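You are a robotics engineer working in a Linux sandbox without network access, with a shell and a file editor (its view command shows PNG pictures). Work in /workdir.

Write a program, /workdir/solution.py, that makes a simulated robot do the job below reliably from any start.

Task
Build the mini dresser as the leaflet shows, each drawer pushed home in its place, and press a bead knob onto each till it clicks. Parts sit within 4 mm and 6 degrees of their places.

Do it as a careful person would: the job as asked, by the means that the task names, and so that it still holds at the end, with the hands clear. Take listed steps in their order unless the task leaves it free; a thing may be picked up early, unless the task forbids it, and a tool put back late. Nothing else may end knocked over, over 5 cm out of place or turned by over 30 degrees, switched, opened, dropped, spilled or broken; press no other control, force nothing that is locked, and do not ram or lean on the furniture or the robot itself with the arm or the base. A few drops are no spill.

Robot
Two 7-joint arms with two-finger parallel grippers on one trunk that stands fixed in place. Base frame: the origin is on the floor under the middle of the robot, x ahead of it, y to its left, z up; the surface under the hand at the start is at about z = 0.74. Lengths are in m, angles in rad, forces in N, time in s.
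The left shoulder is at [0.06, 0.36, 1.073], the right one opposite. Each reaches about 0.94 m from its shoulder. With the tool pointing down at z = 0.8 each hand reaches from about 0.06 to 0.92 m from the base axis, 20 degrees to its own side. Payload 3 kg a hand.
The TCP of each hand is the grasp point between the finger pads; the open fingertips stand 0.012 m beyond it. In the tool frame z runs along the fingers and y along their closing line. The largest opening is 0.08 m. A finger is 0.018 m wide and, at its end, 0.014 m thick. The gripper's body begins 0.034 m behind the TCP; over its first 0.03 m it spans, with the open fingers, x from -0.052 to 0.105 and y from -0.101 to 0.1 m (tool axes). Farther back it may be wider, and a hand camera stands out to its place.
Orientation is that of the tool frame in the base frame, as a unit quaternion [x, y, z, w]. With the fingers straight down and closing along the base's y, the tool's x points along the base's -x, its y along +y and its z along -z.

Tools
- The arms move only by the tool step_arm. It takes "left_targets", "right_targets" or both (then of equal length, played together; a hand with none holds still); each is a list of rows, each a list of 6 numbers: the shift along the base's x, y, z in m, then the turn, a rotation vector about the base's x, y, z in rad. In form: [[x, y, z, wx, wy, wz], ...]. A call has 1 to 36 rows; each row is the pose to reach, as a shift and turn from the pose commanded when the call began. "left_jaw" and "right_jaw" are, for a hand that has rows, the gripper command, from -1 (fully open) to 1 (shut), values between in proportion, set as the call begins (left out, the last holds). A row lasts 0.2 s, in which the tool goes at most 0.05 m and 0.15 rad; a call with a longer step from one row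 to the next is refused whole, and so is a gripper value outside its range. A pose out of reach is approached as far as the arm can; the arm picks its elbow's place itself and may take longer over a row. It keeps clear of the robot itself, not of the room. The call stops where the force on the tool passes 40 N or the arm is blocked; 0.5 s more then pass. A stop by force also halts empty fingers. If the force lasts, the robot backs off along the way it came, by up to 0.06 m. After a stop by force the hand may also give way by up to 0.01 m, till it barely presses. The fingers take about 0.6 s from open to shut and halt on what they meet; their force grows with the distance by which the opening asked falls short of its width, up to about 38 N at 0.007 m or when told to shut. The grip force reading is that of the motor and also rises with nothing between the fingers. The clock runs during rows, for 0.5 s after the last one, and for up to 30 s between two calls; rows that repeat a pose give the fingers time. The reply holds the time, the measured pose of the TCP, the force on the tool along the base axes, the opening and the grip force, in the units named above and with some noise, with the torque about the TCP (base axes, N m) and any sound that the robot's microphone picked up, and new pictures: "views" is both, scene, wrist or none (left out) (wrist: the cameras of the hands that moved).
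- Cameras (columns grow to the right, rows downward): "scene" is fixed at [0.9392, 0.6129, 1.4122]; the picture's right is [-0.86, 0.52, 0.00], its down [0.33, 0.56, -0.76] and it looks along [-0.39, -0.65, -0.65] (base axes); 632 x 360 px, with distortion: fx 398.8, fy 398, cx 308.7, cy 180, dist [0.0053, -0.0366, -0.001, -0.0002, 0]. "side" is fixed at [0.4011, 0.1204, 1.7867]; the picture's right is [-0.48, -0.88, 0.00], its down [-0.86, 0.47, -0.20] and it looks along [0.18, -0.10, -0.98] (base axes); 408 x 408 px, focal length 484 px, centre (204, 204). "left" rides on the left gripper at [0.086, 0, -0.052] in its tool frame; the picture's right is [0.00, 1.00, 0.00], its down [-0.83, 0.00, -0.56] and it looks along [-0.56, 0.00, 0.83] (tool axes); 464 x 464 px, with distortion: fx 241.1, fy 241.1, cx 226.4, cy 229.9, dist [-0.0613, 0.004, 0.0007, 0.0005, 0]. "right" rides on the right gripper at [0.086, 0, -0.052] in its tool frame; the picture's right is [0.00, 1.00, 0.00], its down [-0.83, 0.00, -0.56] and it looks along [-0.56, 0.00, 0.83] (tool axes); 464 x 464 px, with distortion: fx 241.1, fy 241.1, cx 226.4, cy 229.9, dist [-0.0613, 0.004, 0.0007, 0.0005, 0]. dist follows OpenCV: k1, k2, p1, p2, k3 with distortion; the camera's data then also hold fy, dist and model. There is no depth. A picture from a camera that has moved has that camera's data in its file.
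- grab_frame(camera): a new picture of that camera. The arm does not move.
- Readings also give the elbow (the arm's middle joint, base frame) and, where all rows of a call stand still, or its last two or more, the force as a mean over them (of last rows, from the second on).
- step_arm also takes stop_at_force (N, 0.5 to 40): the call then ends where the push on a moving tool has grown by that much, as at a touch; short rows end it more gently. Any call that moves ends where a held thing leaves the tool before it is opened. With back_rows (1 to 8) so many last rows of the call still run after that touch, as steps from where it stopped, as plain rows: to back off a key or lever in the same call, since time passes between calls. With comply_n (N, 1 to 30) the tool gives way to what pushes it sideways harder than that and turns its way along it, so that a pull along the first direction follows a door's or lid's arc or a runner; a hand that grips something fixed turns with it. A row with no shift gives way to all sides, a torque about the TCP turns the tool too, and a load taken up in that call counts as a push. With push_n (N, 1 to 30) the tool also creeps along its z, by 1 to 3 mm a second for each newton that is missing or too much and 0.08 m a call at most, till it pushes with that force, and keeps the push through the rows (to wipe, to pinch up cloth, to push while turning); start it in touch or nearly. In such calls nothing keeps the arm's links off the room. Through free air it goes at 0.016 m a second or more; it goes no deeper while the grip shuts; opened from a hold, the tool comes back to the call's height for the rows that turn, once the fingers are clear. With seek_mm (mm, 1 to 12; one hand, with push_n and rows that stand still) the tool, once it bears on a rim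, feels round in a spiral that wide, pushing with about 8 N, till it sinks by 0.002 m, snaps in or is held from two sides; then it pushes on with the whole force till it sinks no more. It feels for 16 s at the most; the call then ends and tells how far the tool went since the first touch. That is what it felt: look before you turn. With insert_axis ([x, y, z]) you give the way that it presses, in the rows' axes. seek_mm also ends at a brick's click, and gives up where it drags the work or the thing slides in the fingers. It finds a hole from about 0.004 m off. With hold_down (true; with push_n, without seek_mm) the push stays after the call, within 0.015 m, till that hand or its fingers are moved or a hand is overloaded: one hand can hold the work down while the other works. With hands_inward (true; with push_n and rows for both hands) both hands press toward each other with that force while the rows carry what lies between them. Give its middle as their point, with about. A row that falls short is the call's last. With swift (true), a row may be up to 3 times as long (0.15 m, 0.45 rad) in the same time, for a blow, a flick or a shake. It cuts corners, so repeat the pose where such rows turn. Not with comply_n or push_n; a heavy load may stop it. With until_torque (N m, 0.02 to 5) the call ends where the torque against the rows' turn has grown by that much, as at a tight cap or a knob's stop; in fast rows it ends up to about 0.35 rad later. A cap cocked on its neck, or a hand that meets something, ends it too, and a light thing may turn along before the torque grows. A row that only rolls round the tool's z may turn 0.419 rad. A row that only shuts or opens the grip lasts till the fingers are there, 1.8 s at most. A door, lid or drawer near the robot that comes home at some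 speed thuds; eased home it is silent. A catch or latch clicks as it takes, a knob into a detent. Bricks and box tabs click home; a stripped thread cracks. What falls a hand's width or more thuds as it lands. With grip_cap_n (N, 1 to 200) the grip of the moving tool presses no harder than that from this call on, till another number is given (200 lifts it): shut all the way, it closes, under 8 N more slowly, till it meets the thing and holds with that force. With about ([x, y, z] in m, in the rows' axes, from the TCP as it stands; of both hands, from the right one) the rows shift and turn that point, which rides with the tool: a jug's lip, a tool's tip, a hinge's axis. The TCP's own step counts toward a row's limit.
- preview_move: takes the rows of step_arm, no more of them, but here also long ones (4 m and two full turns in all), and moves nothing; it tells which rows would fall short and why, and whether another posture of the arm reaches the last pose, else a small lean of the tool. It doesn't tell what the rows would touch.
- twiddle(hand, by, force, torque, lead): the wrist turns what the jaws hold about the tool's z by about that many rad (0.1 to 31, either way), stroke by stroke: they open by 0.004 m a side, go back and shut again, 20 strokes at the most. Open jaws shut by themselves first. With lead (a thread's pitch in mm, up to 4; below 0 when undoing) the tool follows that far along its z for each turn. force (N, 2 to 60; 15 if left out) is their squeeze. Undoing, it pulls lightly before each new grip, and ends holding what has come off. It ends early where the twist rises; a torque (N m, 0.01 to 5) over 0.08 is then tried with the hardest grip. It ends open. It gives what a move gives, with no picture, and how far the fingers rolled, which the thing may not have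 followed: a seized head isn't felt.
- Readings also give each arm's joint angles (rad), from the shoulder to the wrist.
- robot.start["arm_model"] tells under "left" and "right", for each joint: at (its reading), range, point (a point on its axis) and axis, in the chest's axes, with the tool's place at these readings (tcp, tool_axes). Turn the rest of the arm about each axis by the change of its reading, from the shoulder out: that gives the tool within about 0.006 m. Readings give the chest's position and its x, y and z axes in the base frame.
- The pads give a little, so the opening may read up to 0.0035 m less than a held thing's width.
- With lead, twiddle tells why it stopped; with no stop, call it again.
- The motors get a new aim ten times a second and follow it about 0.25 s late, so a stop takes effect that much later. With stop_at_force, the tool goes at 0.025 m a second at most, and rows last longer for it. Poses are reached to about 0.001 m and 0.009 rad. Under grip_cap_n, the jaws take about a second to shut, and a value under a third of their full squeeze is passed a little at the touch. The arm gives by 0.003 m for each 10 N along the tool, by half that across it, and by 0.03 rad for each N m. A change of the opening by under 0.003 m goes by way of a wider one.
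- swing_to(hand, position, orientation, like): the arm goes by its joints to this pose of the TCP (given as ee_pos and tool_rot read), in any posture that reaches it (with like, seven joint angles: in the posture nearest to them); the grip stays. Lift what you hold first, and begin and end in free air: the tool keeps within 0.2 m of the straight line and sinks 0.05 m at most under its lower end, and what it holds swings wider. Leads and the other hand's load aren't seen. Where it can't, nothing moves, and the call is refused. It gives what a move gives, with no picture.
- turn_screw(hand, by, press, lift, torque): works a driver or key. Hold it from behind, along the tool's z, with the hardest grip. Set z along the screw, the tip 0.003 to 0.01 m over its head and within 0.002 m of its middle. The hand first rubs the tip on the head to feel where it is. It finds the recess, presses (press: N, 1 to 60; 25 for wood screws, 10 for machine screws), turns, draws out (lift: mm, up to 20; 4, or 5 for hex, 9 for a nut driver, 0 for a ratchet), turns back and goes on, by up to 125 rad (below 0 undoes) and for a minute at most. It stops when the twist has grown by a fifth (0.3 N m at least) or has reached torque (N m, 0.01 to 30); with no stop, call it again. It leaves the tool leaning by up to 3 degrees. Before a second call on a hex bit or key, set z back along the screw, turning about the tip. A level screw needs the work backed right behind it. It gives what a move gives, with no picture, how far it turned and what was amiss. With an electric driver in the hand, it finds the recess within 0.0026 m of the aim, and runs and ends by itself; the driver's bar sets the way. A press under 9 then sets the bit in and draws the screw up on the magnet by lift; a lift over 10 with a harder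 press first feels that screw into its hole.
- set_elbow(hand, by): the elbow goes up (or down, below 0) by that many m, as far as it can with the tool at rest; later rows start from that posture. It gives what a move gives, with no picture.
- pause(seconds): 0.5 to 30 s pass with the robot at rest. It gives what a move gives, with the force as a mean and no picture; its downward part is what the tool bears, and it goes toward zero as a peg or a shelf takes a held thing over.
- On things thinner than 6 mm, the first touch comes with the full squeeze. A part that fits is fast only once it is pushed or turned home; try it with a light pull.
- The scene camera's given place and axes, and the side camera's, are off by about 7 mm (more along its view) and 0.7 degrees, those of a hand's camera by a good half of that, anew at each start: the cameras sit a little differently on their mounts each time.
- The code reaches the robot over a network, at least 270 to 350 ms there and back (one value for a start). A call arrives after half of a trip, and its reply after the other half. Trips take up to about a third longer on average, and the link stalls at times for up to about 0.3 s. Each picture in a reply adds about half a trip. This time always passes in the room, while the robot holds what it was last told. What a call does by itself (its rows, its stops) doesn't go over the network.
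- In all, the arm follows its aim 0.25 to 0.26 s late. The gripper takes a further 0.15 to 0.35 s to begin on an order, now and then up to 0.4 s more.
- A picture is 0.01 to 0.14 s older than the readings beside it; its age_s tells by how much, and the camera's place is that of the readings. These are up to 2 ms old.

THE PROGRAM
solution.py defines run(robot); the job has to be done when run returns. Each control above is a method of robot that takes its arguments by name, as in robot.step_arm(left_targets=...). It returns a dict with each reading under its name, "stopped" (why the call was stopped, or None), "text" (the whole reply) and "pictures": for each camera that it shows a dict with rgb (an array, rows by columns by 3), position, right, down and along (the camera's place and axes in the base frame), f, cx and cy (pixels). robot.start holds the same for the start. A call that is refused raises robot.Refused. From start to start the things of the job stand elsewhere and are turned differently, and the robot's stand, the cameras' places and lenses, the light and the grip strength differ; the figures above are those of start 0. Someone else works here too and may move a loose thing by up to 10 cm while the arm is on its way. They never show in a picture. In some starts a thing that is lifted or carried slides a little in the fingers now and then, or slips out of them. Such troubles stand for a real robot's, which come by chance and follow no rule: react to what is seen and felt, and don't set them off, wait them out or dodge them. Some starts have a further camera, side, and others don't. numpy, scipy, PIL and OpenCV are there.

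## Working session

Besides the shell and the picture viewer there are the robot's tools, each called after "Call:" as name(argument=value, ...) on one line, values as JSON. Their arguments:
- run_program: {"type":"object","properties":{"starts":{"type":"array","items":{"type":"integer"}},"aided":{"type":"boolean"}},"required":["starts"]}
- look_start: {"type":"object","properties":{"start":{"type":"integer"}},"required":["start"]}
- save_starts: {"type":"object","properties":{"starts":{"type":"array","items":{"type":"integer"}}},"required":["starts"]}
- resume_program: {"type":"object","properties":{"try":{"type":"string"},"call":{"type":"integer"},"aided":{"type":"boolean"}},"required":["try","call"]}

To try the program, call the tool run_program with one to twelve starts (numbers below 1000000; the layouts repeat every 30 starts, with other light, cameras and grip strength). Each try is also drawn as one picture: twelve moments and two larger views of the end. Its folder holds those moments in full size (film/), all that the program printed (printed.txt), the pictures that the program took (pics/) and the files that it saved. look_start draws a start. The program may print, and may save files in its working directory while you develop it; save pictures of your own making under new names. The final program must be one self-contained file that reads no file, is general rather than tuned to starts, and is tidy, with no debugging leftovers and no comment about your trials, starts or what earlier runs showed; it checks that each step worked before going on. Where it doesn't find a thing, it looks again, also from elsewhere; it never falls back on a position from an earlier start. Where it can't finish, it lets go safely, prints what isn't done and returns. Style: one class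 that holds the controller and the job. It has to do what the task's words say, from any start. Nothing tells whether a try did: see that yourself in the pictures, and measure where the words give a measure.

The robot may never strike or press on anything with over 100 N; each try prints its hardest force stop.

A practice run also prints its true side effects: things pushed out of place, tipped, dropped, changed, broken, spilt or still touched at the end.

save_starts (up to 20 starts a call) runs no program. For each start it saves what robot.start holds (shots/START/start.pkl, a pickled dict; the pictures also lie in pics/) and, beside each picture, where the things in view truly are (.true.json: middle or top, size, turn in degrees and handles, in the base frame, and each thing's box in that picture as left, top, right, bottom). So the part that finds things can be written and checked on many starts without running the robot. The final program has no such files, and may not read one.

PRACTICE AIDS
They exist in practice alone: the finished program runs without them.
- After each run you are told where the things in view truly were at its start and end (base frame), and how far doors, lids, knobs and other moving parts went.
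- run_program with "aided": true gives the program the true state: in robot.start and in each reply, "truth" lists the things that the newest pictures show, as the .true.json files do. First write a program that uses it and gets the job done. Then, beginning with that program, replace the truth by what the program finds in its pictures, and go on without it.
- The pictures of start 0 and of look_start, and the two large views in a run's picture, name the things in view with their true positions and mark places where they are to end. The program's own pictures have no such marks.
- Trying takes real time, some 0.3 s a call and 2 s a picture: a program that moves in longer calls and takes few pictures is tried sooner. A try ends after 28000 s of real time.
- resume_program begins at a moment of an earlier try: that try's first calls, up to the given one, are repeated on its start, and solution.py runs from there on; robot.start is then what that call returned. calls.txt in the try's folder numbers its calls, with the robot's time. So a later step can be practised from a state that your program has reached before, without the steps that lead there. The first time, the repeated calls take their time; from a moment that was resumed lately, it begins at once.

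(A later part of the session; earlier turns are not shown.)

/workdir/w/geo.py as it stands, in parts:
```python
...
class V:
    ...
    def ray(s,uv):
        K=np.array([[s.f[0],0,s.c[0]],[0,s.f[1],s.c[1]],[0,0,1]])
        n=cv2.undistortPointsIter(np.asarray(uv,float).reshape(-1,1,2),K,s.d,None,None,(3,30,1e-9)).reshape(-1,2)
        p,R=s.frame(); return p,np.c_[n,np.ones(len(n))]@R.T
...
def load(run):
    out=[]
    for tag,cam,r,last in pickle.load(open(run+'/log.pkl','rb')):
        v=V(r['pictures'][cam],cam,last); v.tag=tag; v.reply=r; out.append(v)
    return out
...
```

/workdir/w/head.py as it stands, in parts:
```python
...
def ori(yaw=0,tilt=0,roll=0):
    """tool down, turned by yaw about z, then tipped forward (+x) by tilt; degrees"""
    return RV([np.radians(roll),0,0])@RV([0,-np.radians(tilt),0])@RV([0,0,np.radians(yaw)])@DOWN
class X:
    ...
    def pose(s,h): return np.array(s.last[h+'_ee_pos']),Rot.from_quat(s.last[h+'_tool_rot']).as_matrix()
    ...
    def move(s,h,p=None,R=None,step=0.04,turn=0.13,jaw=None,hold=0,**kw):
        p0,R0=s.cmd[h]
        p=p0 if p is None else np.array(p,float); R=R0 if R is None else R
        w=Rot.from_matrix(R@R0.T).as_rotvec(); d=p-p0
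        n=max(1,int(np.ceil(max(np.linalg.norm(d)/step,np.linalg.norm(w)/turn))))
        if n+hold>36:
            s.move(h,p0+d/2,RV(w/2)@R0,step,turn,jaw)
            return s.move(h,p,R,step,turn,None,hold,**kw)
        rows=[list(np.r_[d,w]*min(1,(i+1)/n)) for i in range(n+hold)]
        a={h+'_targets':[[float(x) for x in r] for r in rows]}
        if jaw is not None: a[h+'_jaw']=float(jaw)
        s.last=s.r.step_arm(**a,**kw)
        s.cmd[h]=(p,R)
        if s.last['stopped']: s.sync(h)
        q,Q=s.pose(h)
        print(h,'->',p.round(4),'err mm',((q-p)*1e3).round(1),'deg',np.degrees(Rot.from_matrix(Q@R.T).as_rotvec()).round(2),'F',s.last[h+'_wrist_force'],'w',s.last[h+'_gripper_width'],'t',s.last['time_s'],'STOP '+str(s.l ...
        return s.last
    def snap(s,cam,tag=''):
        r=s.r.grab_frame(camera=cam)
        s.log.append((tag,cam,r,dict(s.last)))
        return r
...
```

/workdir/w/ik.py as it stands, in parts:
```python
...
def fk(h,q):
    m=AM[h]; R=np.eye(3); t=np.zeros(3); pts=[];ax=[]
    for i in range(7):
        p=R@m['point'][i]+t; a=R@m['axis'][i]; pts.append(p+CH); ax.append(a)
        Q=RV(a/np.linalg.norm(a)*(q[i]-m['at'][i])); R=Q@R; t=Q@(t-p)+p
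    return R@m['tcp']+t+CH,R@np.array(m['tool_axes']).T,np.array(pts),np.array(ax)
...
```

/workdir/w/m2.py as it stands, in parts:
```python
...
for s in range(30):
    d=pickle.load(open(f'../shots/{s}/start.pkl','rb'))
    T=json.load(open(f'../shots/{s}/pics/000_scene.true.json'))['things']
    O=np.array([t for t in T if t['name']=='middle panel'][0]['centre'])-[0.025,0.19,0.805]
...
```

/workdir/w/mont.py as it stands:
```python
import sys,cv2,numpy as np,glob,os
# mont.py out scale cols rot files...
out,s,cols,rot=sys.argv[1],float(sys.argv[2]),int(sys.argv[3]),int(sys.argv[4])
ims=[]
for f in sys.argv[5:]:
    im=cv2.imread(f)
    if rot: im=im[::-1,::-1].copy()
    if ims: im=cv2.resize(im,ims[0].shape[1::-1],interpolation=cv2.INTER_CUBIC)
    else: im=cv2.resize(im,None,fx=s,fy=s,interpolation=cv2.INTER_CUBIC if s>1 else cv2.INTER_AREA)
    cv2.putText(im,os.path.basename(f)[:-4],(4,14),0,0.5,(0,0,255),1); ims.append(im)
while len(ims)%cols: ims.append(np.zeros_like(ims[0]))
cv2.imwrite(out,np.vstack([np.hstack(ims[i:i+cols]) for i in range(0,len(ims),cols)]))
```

```bash
cd /workdir; python3 - <<'E'
s=open('w/head.py').read()
s=s.replace("p0,R0=s.cmd[h]","p0,R0=s.pose(h)")
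s=s.replace("""'STOP '+str(s.last['stopped']) if s.last['stopped'] else '')""","""s.last[h+'_joint angles'],s.extra())""")
s=s.replace("    def snap(","""    def extra(s):
        return ' | '.join(l for l in s.last['text'].split('\\n') if not l.startswith(('left_','right_','chest','time_s','left joints','right joints')))
    def snap(""")
open('w/head.py','w').write(s)
E
cat w/head.py > solution.py; cat >> solution.py <<'E'
def run(robot):
    x=X(robot)
    x.move('left',[0.45,0.5,1.05])
    def prev(h,pts,R):
        p0,R0=x.pose(h); w=Rot.from_matrix(R@R0.T).as_rotvec()
        r=robot.preview_move(**{h+'_targets':[[float(a) for a in np.r_[np.array(p)-p0,w]] for p in pts]})
        print('PREVIEW',np.round(pts[-1],3),r['text'].replace('\n',' | '),[k for k in r])
    def swing(h,p,R,like):
        try:
            x.last=robot.swing_to(hand=h,position=list(p),orientation=Rot.from_matrix(R).as_quat().tolist(),like=like)
            print('SWING',x.pose(h)[0],x.last[h+'_joint angles'],x.last['time_s'],x.extra())
        except robot.Refused as e: print('refused',e)
    R=ori(180,40)
    swing('right',[0.5,-0.15,0.95],R,[0.8,0.3,-0.1,2.4,-2.2,0.6,-0.2])
    for O in[(.535,-.055),(.535,.095),(.635,0),(.735,-.055),(.735,.095)]:
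        for off in[(-.155,-.335,.764),(.025,-.335,.764),(-.14,-.245,.78),(-.055,.03,.79)]:
            p=np.array(off)+[*O,0]; prev('right',[[p[0],p[1],0.9],p],R)
    # real moves, start 5: plinth .535,.095
    for p in[(.38,-.24,.9),(.38,-.24,.8),(.38,-.39,.8),(.55,-.39,.8),(.76,-.39,.8),(.76,-.39,.9),(.55,-.2,.9),(.45,0.1,.9),(.48,0.1,.82),(.45,-0.1,.9),(.38,-.33,.85),(.38,-.39,.8),(.45,-0.1,.9)]:
        x.move('right',p,R)
    x.snap('right'); x.snap('scene'); x.snap('side')
    x.move('right',[.45,-.1,.95],ori(180,15))
    x.move('right',[.45,-.1,.95],ori(180,0))
    x.move('right',[.45,-.1,.95],ori(180,40))
    x.move('right',[.45,-.1,.95],ori(180,55))
    x.move('right',[.45,-.1,.95],ori(120,0))
E
```

```text
(no output)
```

Call:
run_program(starts=[5], aided=true)

```text
start 5: the program ran to its end; ended at 48 s after 43 calls; force stops 0; side effects: none; picture: runs/005_start5/film.png
truly, at the start (base frame, m): side panel middle [0.56, 0.332, 0.805], turned 0.0 degrees; middle panel middle [0.56, 0.285, 0.805], turned 0.0 degrees; side panel middle [0.56, 0.238, 0.805], turned -180.0 degrees; wide panel middle [0.47, 0.285, 0.805], turned -90.0 degrees; card shelf middle [0.55, 0.43, 0.759], turned -90.0 degrees; card shelf middle [0.425, 0.43, 0.759], turned -90.0 degrees; dresser top middle [0.385, 0.259, 0.761], turned 87.0 degrees; card drawer middle [0.418, -0.15, 0.769], turned -90.0 degrees; card drawer middle [0.543, -0.06, 0.769], turned -90.0 degrees; card drawer middle [0.418, -0.06, 0.769], turned -90.0 degrees; card drawer middle [0.543, -0.15, 0.769], turned -90.0 degrees; bead knob middle [0.561, -0.24, 0.756], turned -90.0 degrees; bead knob middle [0.501, -0.24, 0.756], turned -90.0 degrees; bead knob middle [0.441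, -0.24, 0.756], turned -90.0 degrees; bead knob middle [0.381, -0.24, 0.756], turned -90.0 degrees; mini dresser board middle [0.465, 0.095, 0.75], turned -90.0 degrees
truly, at the end (base frame, m): side panel middle [0.56, 0.332, 0.805], turned 0.0 degrees; middle panel middle [0.56, 0.285, 0.805], turned 0.0 degrees; side panel middle [0.56, 0.238, 0.805], turned -180.0 degrees; wide panel middle [0.47, 0.285, 0.805], turned -90.0 degrees; card shelf middle [0.55, 0.43, 0.759], turned -90.0 degrees; card shelf middle [0.425, 0.43, 0.759], turned -90.0 degrees; dresser top middle [0.385, 0.259, 0.761], turned 87.0 degrees; card drawer middle [0.418, -0.15, 0.769], turned -90.0 degrees; card drawer middle [0.543, -0.06, 0.769], turned -90.0 degrees; card drawer middle [0.418, -0.06, 0.769], turned -90.0 degrees; card drawer middle [0.543, -0.15, 0.769], turned -90.0 degrees; bead knob middle [0.561, -0.24, 0.756], turned -90.0 degrees; bead knob middle [0.501, -0.24, 0.756], turned -90.0 degrees; bead knob middle [0.441, -0.24, 0.756], turned -90.0 degrees; bead knob middle [0.381, -0.24, 0.756], turned -90.0 degrees; grooved plinth middle [0.535, 0.095, 0.757], turned -90.0 degrees
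1, -0.977] hardest press of base, trunk or arm so far: 36 N | stops so far: 4
right -> [ 0.45 -0.1   0.9 ] err mm [ 0.6  0.4 -1.7] deg [0.14 0.12 0.29] F [0.4, -0.1, -0.2] w 0.08 t 30.3 [-0.41, 0.07, 0.984, 2.583, -1.822, 0.412, -0.878] hardest press of base, trunk or arm so far: 36 N | stops so far: 4
right -> [ 0.38 -0.33  0.85] err mm [ 36.  124.7  26.7] deg [-0.5  -0.35  1.04] F [-0.2, 0.8, -0.7] w 0.08 t 33.6 [-1.545, 0.276, 1.861, 2.815, -2.211, 0.515, -0.808] the right forearm leant on something, up to 113 N | hardest press of base, trunk or arm so far: 96 N | stops so far: 5 | stopped in row 5 (right hand): the arm was blocked (forearm on something outside); the commanded pose is now the measured one
right -> [ 0.38 -0.39  0.8 ] err mm [ 31.2 164.   66.8] deg [-0.73 -0.39  1.32] F [0.2, -0.5, 0.6] w 0.08 t 35.6 [-1.59, 0.244, 1.854, 2.833, -2.328, 0.487, -0.724] the right forearm leant on something, up to 35 N | hardest press of base, trunk or arm so far: 96 N | stops so far: 6 | stopped in row 3 (right hand): the arm was blocked (forearm on something outside); the commanded pose is now the measured one
right -> [ 0.45 -0.1   0.9 ] err mm [0.4 0.  1.7] deg [-0.11  0.12 -0.04] F [0.1, 0.6, 0.6] w 0.08 t 37.2 [-1.377, -0.087, 1.941, 2.574, -1.78, 0.293, -0.85] hardest press of base, trunk or arm so far: 96 N | stops so far: 6
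right -> [ 0.45 -0.1   0.95] err mm [ 0.  -0.6 -0.7] deg [ 0.34 -0.17  0.04] F [0.6, 0.1, 1.4] w 0.08 t 40.4 [-1.288, 0.333, 1.85, 2.567, -0.871, 0.607, -1.885] hardest press of base, trunk or arm so far: 96 N | stops so far: 6
right -> [ 0.45 -0.1   0.95] err mm [-0.6  0.7 -1.5] deg [-0.46  0.34  0.11] F [0.2, -0.1, -0.9] w 0.08 t 42.0 [-1.066, 0.443, 1.655, 2.438, -0.607, 0.852, -2.112] hardest press of base, trunk or arm so far: 96 N | stops so far: 6
right -> [ 0.45 -0.1   0.95] err mm [-0.3 -0.3  0.7] deg [ 0.25 -0.39 -0.03] F [-0.4, -0.1, 0.4] w 0.08 t 44.0 [-1.539, 0.225, 2.126, 2.635, -1.646, 0.525, -1.129] hardest press of base, trunk or arm so far: 96 N | stops so far: 6
right -> [ 0.45 -0.1   0.95] err mm [0.8 0.3 0.7] deg [ 0.15  0.23 -0.05] F [1.1, 0.8, -0.2] w 0.08 t 45.2 [-1.546, 0.195, 2.218, 2.672, -1.976, 0.705, -0.761] hardest press of base, trunk or arm so far: 96 N | stops so far: 6
right -> [ 0.45 -0.1   0.95] err mm [-0.4 -0.1 -0.6] deg [-0.1   0.06  0.16] F [-0.5, 0.7, 0.6] w 0.08 t 48.2 [-1.257, 0.18, 1.838, 2.471, -0.262, 0.737, -1.316] hardest press of base, trunk or arm so far: 96 N | stops so far: 6
```

```bash
cd /workdir; R=$(ls -d runs/* | tail -1); echo $R; head -22 $R/printed.txt | cut -c1-420
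```

```text
runs/005_start5
left -> [0.45 0.5  1.05] err mm [-0.2  1.3 -0.7] deg [-0.11 -0.11 -0.11] F [0.4, 0.9, -0.4] w 0.0801 t 1.3 [-0.276, -0.38, -0.07, 2.527, -0.028, 0.993, -0.326] 
SWING [ 0.4999 -0.1502  0.9499] [0.22, -0.054, 0.15, 2.562, -1.705, 0.23, -1.14] 4.8 
PREVIEW [ 0.38  -0.39   0.764] right hand would fall short: row 2 (row 2: the arm would meet the robot's body; short by 0.122 m and 0.0 rad; no clear posture reaches the last pose from here; it does with the tool turned by [0.209, 0.0, 0.175] rad about the base axes) ['stopped', 'text', 'right hand would fall short', 'truth', 'pictures']
PREVIEW [ 0.56  -0.39   0.764] every row is in reach ['stopped', 'text', 'every row is in reach', 'truth', 'pictures']
PREVIEW [ 0.395 -0.3    0.78 ] every row is in reach ['stopped', 'text', 'every row is in reach', 'truth', 'pictures']
PREVIEW [ 0.48  -0.025  0.79 ] every row is in reach ['stopped', 'text', 'every row is in reach', 'truth', 'pictures']
PREVIEW [ 0.38  -0.24   0.764] every row is in reach ['stopped', 'text', 'every row is in reach', 'truth', 'pictures']
PREVIEW [ 0.56  -0.24   0.764] every row is in reach ['stopped', 'text', 'every row is in reach', 'truth', 'pictures']
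PREVIEW [ 0.395 -0.15   0.78 ] every row is in reach ['stopped', 'text', 'every row is in reach', 'truth', 'pictures']
PREVIEW [0.48  0.125 0.79 ] every row is in reach ['stopped', 'text', 'every row is in reach', 'truth', 'pictures']
PREVIEW [ 0.48  -0.335  0.764] every row is in reach ['stopped', 'text', 'every row is in reach', 'truth', 'pictures']
PREVIEW [ 0.66  -0.335  0.764] every row is in reach ['stopped', 'text', 'every row is in reach', 'truth', 'pictures']
PREVIEW [ 0.495 -0.245  0.78 ] every row is in reach ['stopped', 'text', 'every row is in reach', 'truth', 'pictures']
PREVIEW [0.58 0.03 0.79] every row is in reach ['stopped', 'text', 'every row is in reach', 'truth', 'pictures']
PREVIEW [ 0.58  -0.39   0.764] every row is in reach ['stopped', 'text', 'every row is in reach', 'truth', 'pictures']
PREVIEW [ 0.76  -0.39   0.764] every row is in reach ['stopped', 'text', 'every row is in reach', 'truth', 'pictures']
PREVIEW [ 0.595 -0.3    0.78 ] every row is in reach ['stopped', 'text', 'every row is in reach', 'truth', 'pictures']
PREVIEW [ 0.68  -0.025  0.79 ] every row is in reach ['stopped', 'text', 'every row is in reach', 'truth', 'pictures']
PREVIEW [ 0.58  -0.24   0.764] every row is in reach ['stopped', 'text', 'every row is in reach', 'truth', 'pictures']
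PREVIEW [ 0.76  -0.24   0.764] every row is in reach ['stopped', 'text', 'every row is in reach', 'truth', 'pictures']
PREVIEW [ 0.595 -0.15   0.78 ] every row is in reach ['stopped', 'text', 'every row is in reach', 'truth', 'pictures']
PREVIEW [0.68  0.125 0.79 ] every row is in reach ['stopped', 'text', 'every row is in reach', 'truth', 'pictures']
```

```bash
cd /workdir; R=runs/005_start5; sed -n 23,32p $R/printed.txt | cut -c1-330; python3 w/mont.py w/a.png 1 3 0 $R/film/0[3-8]*.png
```

```text
right -> [ 0.38 -0.24  0.9 ] err mm [-0.5  1.7  0. ] deg [ 0.07 -0.24  0.15] F [-0.1, -0.1, -1.1] w 0.08 t 12.6 [0.246, -0.279, 0.049, 2.906, -2.323, 0.239, -0.571] 
right -> [ 0.38 -0.24  0.8 ] err mm [-0.2  0.  -1. ] deg [-0.15  0.38  0.07] F [-0.8, -0.1, -0.5] w 0.08 t 14.0 [0.349, 0.131, 0.047, 2.822, -2.616, 0.525, -0.161] 
right -> [ 0.38 -0.39  0.8 ] err mm [ -0.3 149.9  -0.5] deg [-0.44  0.48  0.21] F [-0.4, 0.0, 0.1] w 0.08 t 17.6 [-0.89, 0.319, 1.141, 2.869, -2.531, 0.688, -0.517] the right forearm leant on something, up to 73 N | stops so far: 1 | stopped in row 1 (right hand): the arm was blocked (forearm on something outside); the commanded
right -> [ 0.55 -0.39  0.8 ] err mm [-141.3  127.3    1.8] deg [-0.68  0.38  0.85] F [0.8, 0.5, -0.4] w 0.08 t 19.7 [-0.859, 0.298, 1.021, 2.803, -2.625, 0.602, -0.513] the right forearm leant on something, up to 45 N | hardest press of base, trunk or arm so far: 36 N | stops so far: 2 | stopped in row 3 (right hand): the arm wa
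right -> [ 0.76 -0.39  0.8 ] err mm [-324.4  119.9    3.6] deg [-1.01  0.12  1.1 ] F [-0.6, 0.0, -0.3] w 0.08 t 21.0 [-0.85, 0.337, 0.965, 2.737, -2.637, 0.576, -0.572] the right forearm leant on something, up to 33 N | hardest press of base, trunk or arm so far: 36 N | stops so far: 3 | stopped in row 3 (right hand): the arm wa
right -> [ 0.76 -0.39  0.9 ] err mm [-317.3  120.   -93.5] deg [-0.98  0.12  1.35] F [0.0, -0.5, 0.6] w 0.08 t 22.9 [-0.782, 0.312, 0.908, 2.712, -2.642, 0.543, -0.55] the right forearm leant on something, up to 36 N | hardest press of base, trunk or arm so far: 36 N | stops so far: 4 | stopped in row 2 (right hand): the arm was
right -> [ 0.55 -0.2   0.9 ] err mm [0.6 1.9 0.5] deg [-0.11  0.01 -0.04] F [-0.2, 0.0, -0.1] w 0.08 t 24.5 [-0.606, 0.234, 0.846, 2.429, -2.056, 0.319, -1.004] hardest press of base, trunk or arm so far: 36 N | stops so far: 4
right -> [0.45 0.1  0.9 ] err mm [-1.5 -2.  -0.9] deg [-0.18 -0.13 -0.19] F [0.0, -0.2, -0.5] w 0.08 t 26.9 [0.019, 0.574, 1.002, 2.157, -1.613, 0.955, -1.045] hardest press of base, trunk or arm so far: 36 N | stops so far: 4
right -> [0.48 0.1  0.82] err mm [1.  0.  0.3] deg [0.24 0.12 0.33] F [-0.8, 1.1, -0.6] w 0.08 t 28.3 [0.108, 0.785, 0.855, 2.042, -1.81, 0.951, -0.977] hardest press of base, trunk or arm so far: 36 N | stops so far: 4
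right -> [ 0.45 -0.1   0.9 ] err mm [ 0.6  0.4 -1.7] deg [0.14 0.12 0.29] F [0.4, -0.1, -0.2] w 0.08 t 30.3 [-0.41, 0.07, 0.984, 2.583, -1.822, 0.412, -0.878] hardest press of base, trunk or arm so far: 36 N | stops so far: 4
```

View /workdir/w/a.png

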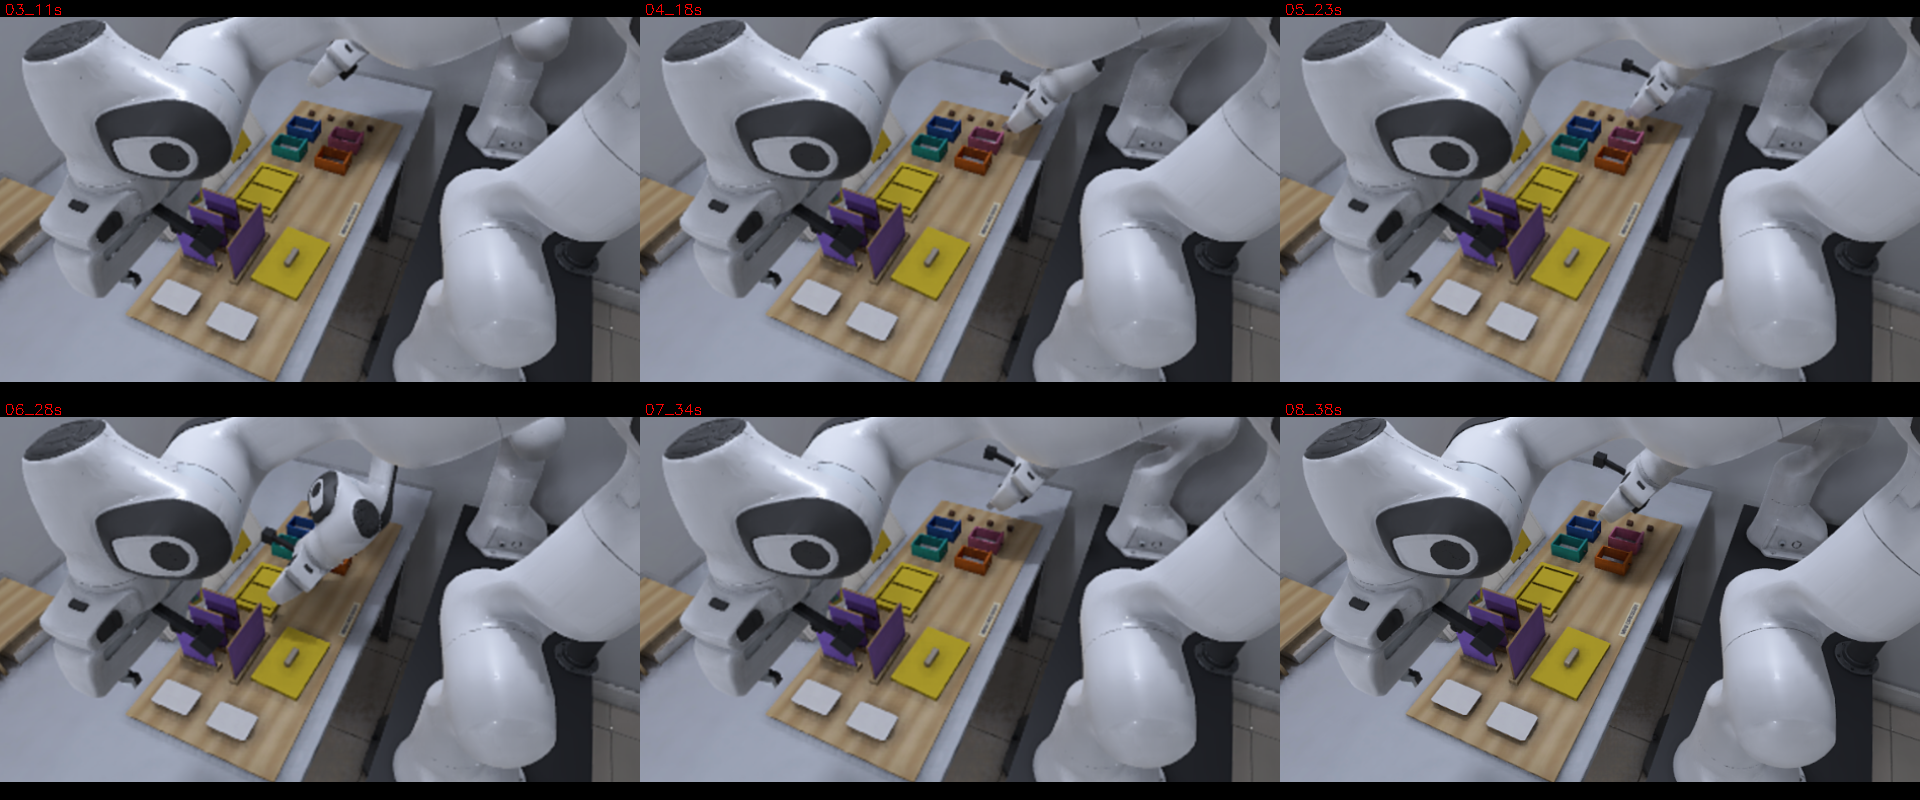

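```bash
cd /workdir/w; cat > col.py <<'E'
from geo import *
import json
from ik import fk
print('elbow at block',fk('right',[-0.89, 0.319, 1.141, 2.869, -2.531, 0.688, -0.517])[2][[2,3,4]].round(3))
import matplotlib; 
E
cat > col.py <<'E'
from geo import *
import json
from ik import fk
print('elbow at block',fk('right',[-0.89, 0.319, 1.141, 2.869, -2.531, 0.688, -0.517])[2][[2,3,4]].round(3))
ims=[]
for s in range(30):
    d=pickle.load(open(f'../shots/{s}/start.pkl','rb'))
    T=json.load(open(f'../shots/{s}/pics/000_scene.true.json'))['things']
    O=np.array([t for t in T if t['name']=='middle panel'][0]['centre'])-[0.025,0.19,0.805]
    for c in('left','right'):
        v=V(d['pictures'][c],c)
        # pixels whose ray meets the board
        yy,xx=np.mgrid[0:464:2,0:464:2]; p,r=v.ray(np.c_[xx.ravel(),yy.ravel()]); P=p+r*((0.748-p[2])/r[:,2])[:,None]-O
        m=(abs(P[:,0]+.07)<.15)&(abs(P[:,1])<.39)&(r[:,2]<0)
        px=cv2.GaussianBlur(v.rgb,(0,0),1)[::2,::2].reshape(-1,3)[m].astype(float)+4
        L=np.log(px); a=L[:,0]-L[:,1]; b=L[:,1]-L[:,2]
        H,_,_=np.histogram2d(b,a,bins=(110,130),range=((-1.2,2.4),(-2.2,1.6)))
        ims.append(H)
        w=(a>.08)&(a<.35)&(b>.1)&(b<.6)
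        if s<30: print(s,c,np.median(px[w],0).round(),np.median(a[w]).round(2),np.median(b[w]).round(2),end=' | ' if c=='left' else '\n')
H=np.log1p(sum(ims)); H=(255*H/H.max()).astype(np.uint8)[::-1]
H=cv2.applyColorMap(cv2.resize(H,None,fx=7,fy=7,interpolation=0),cv2.COLORMAP_TURBO)
for a in np.arange(-2,1.6,.25): u=int((a+2.2)/3.8*910); H[::5,u]=255; cv2.putText(H,'%.2f'%a,(u,12),0,.35,(255,255,255))
for b in np.arange(-1,2.4,.25): u=int((2.4-b)/3.6*770); H[u,::5]=255; cv2.putText(H,'%.2f'%b,(0,u),0,.35,(255,255,255))
cv2.imwrite('a.png',H)
E
python3 col.py
```

```text
elbow at block [[ 0.122 -0.437  1.373]
 [ 0.201 -0.415  1.362]
 [ 0.307 -0.282  1.008]]
0 left [169. 144. 116.] 0.15 0.2 | 0 right [135. 113.  91.] 0.18 0.22
1 left [141. 123.  99.] 0.14 0.2 | 1 right [143. 119.  94.] 0.18 0.24
2 left [126. 104.  78.] 0.19 0.29 | 2 right [119. 100.  75.] 0.18 0.29
3 left [178. 153. 127.] 0.15 0.17 | 3 right [156. 131. 104.] 0.18 0.22
4 left [158. 130.  98.] 0.2 0.28 | 4 right [97. 81. 65.] 0.18 0.24
5 left [142. 122.  98.] 0.15 0.2 | 5 right [129. 109.  85.] 0.16 0.24
6 left [153. 137. 105.] 0.11 0.25 | 6 right [76. 65. 50.] 0.15 0.26
7 left [148. 131. 108.] 0.11 0.19 | 7 right [136. 118.  93.] 0.13 0.22
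8 left [169. 151. 128.] 0.11 0.16 | 8 right [159. 136. 111.] 0.15 0.19
9 left [158. 140. 113.] 0.12 0.2 | 9 right [127. 109.  88.] 0.15 0.21
10 left [170. 146. 116.] 0.14 0.21 | 10 right [164. 143. 114.] 0.14 0.21
11 left [173. 151. 116.] 0.14 0.26 | 11 right [151. 136. 109.] 0.1 0.22
12 left [213. 176. 135.] 0.19 0.25 | 12 right [146. 125.  99.] 0.16 0.2
13 left [178. 156. 127.] 0.14 0.2 | 13 right [158. 140. 116.] 0.12 0.19
14 left [184. 163. 131.] 0.12 0.21 | 14 right [116. 103.  83.] 0.12 0.21
15 left [188. 148. 109.] 0.24 0.29 | 15 right [194. 157. 117.] 0.21 0.28
16 left [117. 101.  80.] 0.14 0.22 | 16 right [141. 123.  98.] 0.13 0.23
17 left [152. 130. 101.] 0.15 0.24 | 17 right [156. 131. 102.] 0.17 0.23
18 left [160. 137. 108.] 0.16 0.23 | 18 right [162. 137. 109.] 0.17 0.21
19 left [179. 150. 123.] 0.18 0.2 | 19 right [139. 115.  90.] 0.18 0.21
20 left [182. 154. 123.] 0.16 0.22 | 20 right [186. 152. 119.] 0.21 0.24
21 left [164. 134. 100.] 0.19 0.27 | 21 right [154. 138. 114.] 0.12 0.19
22 left [131. 106.  79.] 0.21 0.28 | 22 right [140. 116.  88.] 0.18 0.26
23 left [163. 143. 118.] 0.13 0.18 | 23 right [145. 127. 101.] 0.13 0.23
24 left [214. 176. 134.] 0.18 0.26 | 24 right [160. 130.  99.] 0.2 0.25
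25 left [168. 142. 111.] 0.17 0.24 | 25 right [149. 129. 102.] 0.15 0.22
26 left [127. 110.  89.] 0.13 0.2 | 26 right [148. 126. 102.] 0.16 0.21
27 left [195. 164. 123.] 0.17 0.28 | 27 right [198. 165. 122.] 0.18 0.28
28 left [168. 142. 116.] 0.16 0.2 | 28 right [188. 162. 131.] 0.15 0.21
29 left [159. 128.  96.] 0.21 0.29 | 29 right [125. 104.  79.] 0.17 0.27
```

View /workdir/w/a.png

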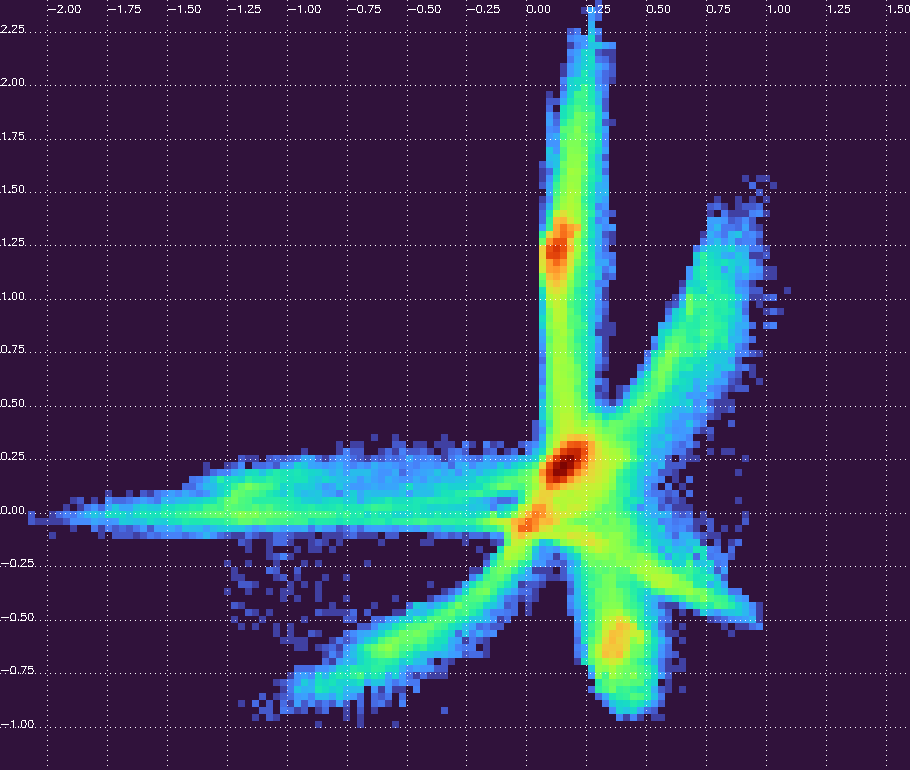

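```bash
cd /workdir; ls; ls w runs; cat w/head.py; cat w/geo.py
```

```text
pics
runs
shots
solution.py
start0
w
runs:
003_start0
004_start0
005_start5

w:
a.png
b.png
c.png
cal.py
col.py
cor0.pkl
geo.py
head.py
ik.py
m0.png
m1.png
m1.py
m2.png
m2.py
mont.py
up.py
import numpy as np, pickle
from scipy.spatial.transform import Rotation as Rot
def RV(v): return Rot.from_rotvec(v).as_matrix()
DOWN=np.diag([-1.,1,-1])
def ori(yaw=0,tilt=0,roll=0):
    """tool down, turned by yaw about z, then tipped forward (+x) by tilt; degrees"""
    return RV([np.radians(roll),0,0])@RV([0,-np.radians(tilt),0])@RV([0,0,np.radians(yaw)])@DOWN
class X:
    def __init__(s,robot):
        s.r=robot; s.last=robot.start; s.cmd={}; s.log=[]
        for h in('left','right'): s.sync(h)
    def pose(s,h): return np.array(s.last[h+'_ee_pos']),Rot.from_quat(s.last[h+'_tool_rot']).as_matrix()
    def sync(s,h): s.cmd[h]=s.pose(h)
    def move(s,h,p=None,R=None,step=0.04,turn=0.13,jaw=None,hold=0,**kw):
        p0,R0=s.pose(h)
        p=p0 if p is None else np.array(p,float); R=R0 if R is None else R
        w=Rot.from_matrix(R@R0.T).as_rotvec(); d=p-p0
        n=max(1,int(np.ceil(max(np.linalg.norm(d)/step,np.linalg.norm(w)/turn))))
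        if n+hold>36:
            s.move(h,p0+d/2,RV(w/2)@R0,step,turn,jaw)
            return s.move(h,p,R,step,turn,None,hold,**kw)
        rows=[list(np.r_[d,w]*min(1,(i+1)/n)) for i in range(n+hold)]
        a={h+'_targets':[[float(x) for x in r] for r in rows]}
        if jaw is not None: a[h+'_jaw']=float(jaw)
        s.last=s.r.step_arm(**a,**kw)
        s.cmd[h]=(p,R)
        if s.last['stopped']: s.sync(h)
        q,Q=s.pose(h)
        print(h,'->',p.round(4),'err mm',((q-p)*1e3).round(1),'deg',np.degrees(Rot.from_matrix(Q@R.T).as_rotvec()).round(2),'F',s.last[h+'_wrist_force'],'w',s.last[h+'_gripper_width'],'t',s.last['time_s'],s.last[h+'_joint angles'],s.extra())
        return s.last
    def extra(s):
        return ' | '.join(l for l in s.last['text'].split('\n') if not l.startswith(('left_','right_','chest','time_s','left joints','right joints')))
    def snap(s,cam,tag=''):
        r=s.r.grab_frame(camera=cam)
        s.log.append((tag,cam,r,dict(s.last)))
        return r
    def save(s,name='log.pkl'): pickle.dump(s.log,open(name,'wb'))
    def aim(s,h,target,dist,R,**kw):
        along=R@np.array([-.562,0,.827]); cam=np.array(target)-dist*along
        return s.move(h,cam-R@np.array([.086,0,-.052]),R,**kw)
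import numpy as np, cv2, pickle
from scipy.spatial.transform import Rotation as Rot
from scipy.optimize import least_squares
from scipy.ndimage import map_coordinates
def RV(v): return Rot.from_rotvec(v).as_matrix()
class V:
    def __init__(s,pic,name,state=None):
        s.name=name; s.rgb=pic['rgb']; s.p=np.array(pic['position'])
        M=np.array([pic['right'],pic['down'],pic['along']]).T; u,_,vt=np.linalg.svd(M); s.R=u@vt
        s.f=np.array([pic['f'],pic.get('fy',pic['f'])]); s.c=np.array([pic['cx'],pic['cy']]); s.d=np.array(pic.get('dist',np.zeros(5)),float)
        s.state=state; s.cor=np.zeros(6)
        s.img=cv2.GaussianBlur(s.rgb.astype(np.float32),(0,0),0.6)
    def frame(s,cor=None):
        cor=s.cor if cor is None else cor
        return s.p+s.R@cor[:3], s.R@RV(cor[3:])
    def proj(s,P,cor=None):
        p,R=s.frame(cor); q=(np.asarray(P)-p)@R; x=q[...,0]/q[...,2]; y=q[...,1]/q[...,2]
        k1,k2,p1,p2,k3=s.d; r=x*x+y*y; g=1+r*(k1+r*(k2+r*k3))
        return np.stack([x*g+2*p1*x*y+p2*(r+2*x*x),y*g+p1*(r+2*y*y)+2*p2*x*y],-1)*s.f+s.c
    def ray(s,uv):
        K=np.array([[s.f[0],0,s.c[0]],[0,s.f[1],s.c[1]],[0,0,1]])
        n=cv2.undistortPointsIter(np.asarray(uv,float).reshape(-1,1,2),K,s.d,None,None,(3,30,1e-9)).reshape(-1,2)
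        p,R=s.frame(); return p,np.c_[n,np.ones(len(n))]@R.T
    def ortho(s,o,a,b,ra,rb,res=0.0002):
        A,B=np.meshgrid(np.arange(ra[0],ra[1],res),np.arange(rb[0],rb[1],res))
        uv=s.proj(np.array(o)+A[...,None]*np.array(a)+B[...,None]*np.array(b)).astype(np.float32)
        return cv2.remap(s.rgb,uv[...,0],uv[...,1],cv2.INTER_CUBIC)
def load(run):
    out=[]
    for tag,cam,r,last in pickle.load(open(run+'/log.pkl','rb')):
        v=V(r['pictures'][cam],cam,last); v.tag=tag; v.reply=r; out.append(v)
    return out
def grid(im,ra,rb,res,step=0.01):
    im=im.copy()
    for a in np.arange(np.ceil(ra[0]/step)*step,ra[1],step):
        u=int(round((a-ra[0])/res)); im[::6,u:u+1]=(255,255,255); cv2.putText(im,'%d'%round(a*1e3),(u+1,10),0,0.35,(255,0,0),1)
    for b in np.arange(np.ceil(rb[0]/step)*step,rb[1],step):
        u=int(round((b-rb[0])/res)); im[u:u+1,::6]=(255,255,255); cv2.putText(im,'%d'%round(b*1e3),(1,u-1),0,0.35,(255,0,0),1)
    return im
def save(n,im): cv2.imwrite(n,np.ascontiguousarray(im[...,::-1]))
def edge(v,P,T,rng):
    uv=v.proj(P); t=v.proj(P+T*1e-3)-uv; t/=np.linalg.norm(t,axis=1)[:,None]; n=np.c_[-t[:,1],t[:,0]]
    k=np.arange(-rng-1,rng+1.01,0.5)
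    S=uv[:,None,None]+k[None,:,None,None]*n[:,None,None]+np.array([-1.5,0,1.5])[None,None,:,None]*t[:,None,None]
    I=np.stack([map_coordinates(v.img[...,c],[S[...,1],S[...,0]],order=3,mode='nearest',prefilter=False) for c in range(3)],-1).mean(2)
    g=np.linalg.norm(I[:,2:]-I[:,:-2],axis=-1); kk=k[1:-1]
    j=np.clip(g.argmax(1),1,len(kk)-2); i=np.arange(len(P)); a,b,c=g[i,j-1],g[i,j],g[i,j+1]
    off=kk[j]+0.5*np.clip(0.5*(a-c)/(a-2*b+c-1e-9),-1,1)
    H,W=v.rgb.shape[:2]; ok=(b>4)&(b>=a)&(b>=c)&(uv[:,0]>4)&(uv[:,0]<W-4)&(uv[:,1]>4)&(uv[:,1]<H-4)
    return uv+off[:,None]*n,n,ok
```

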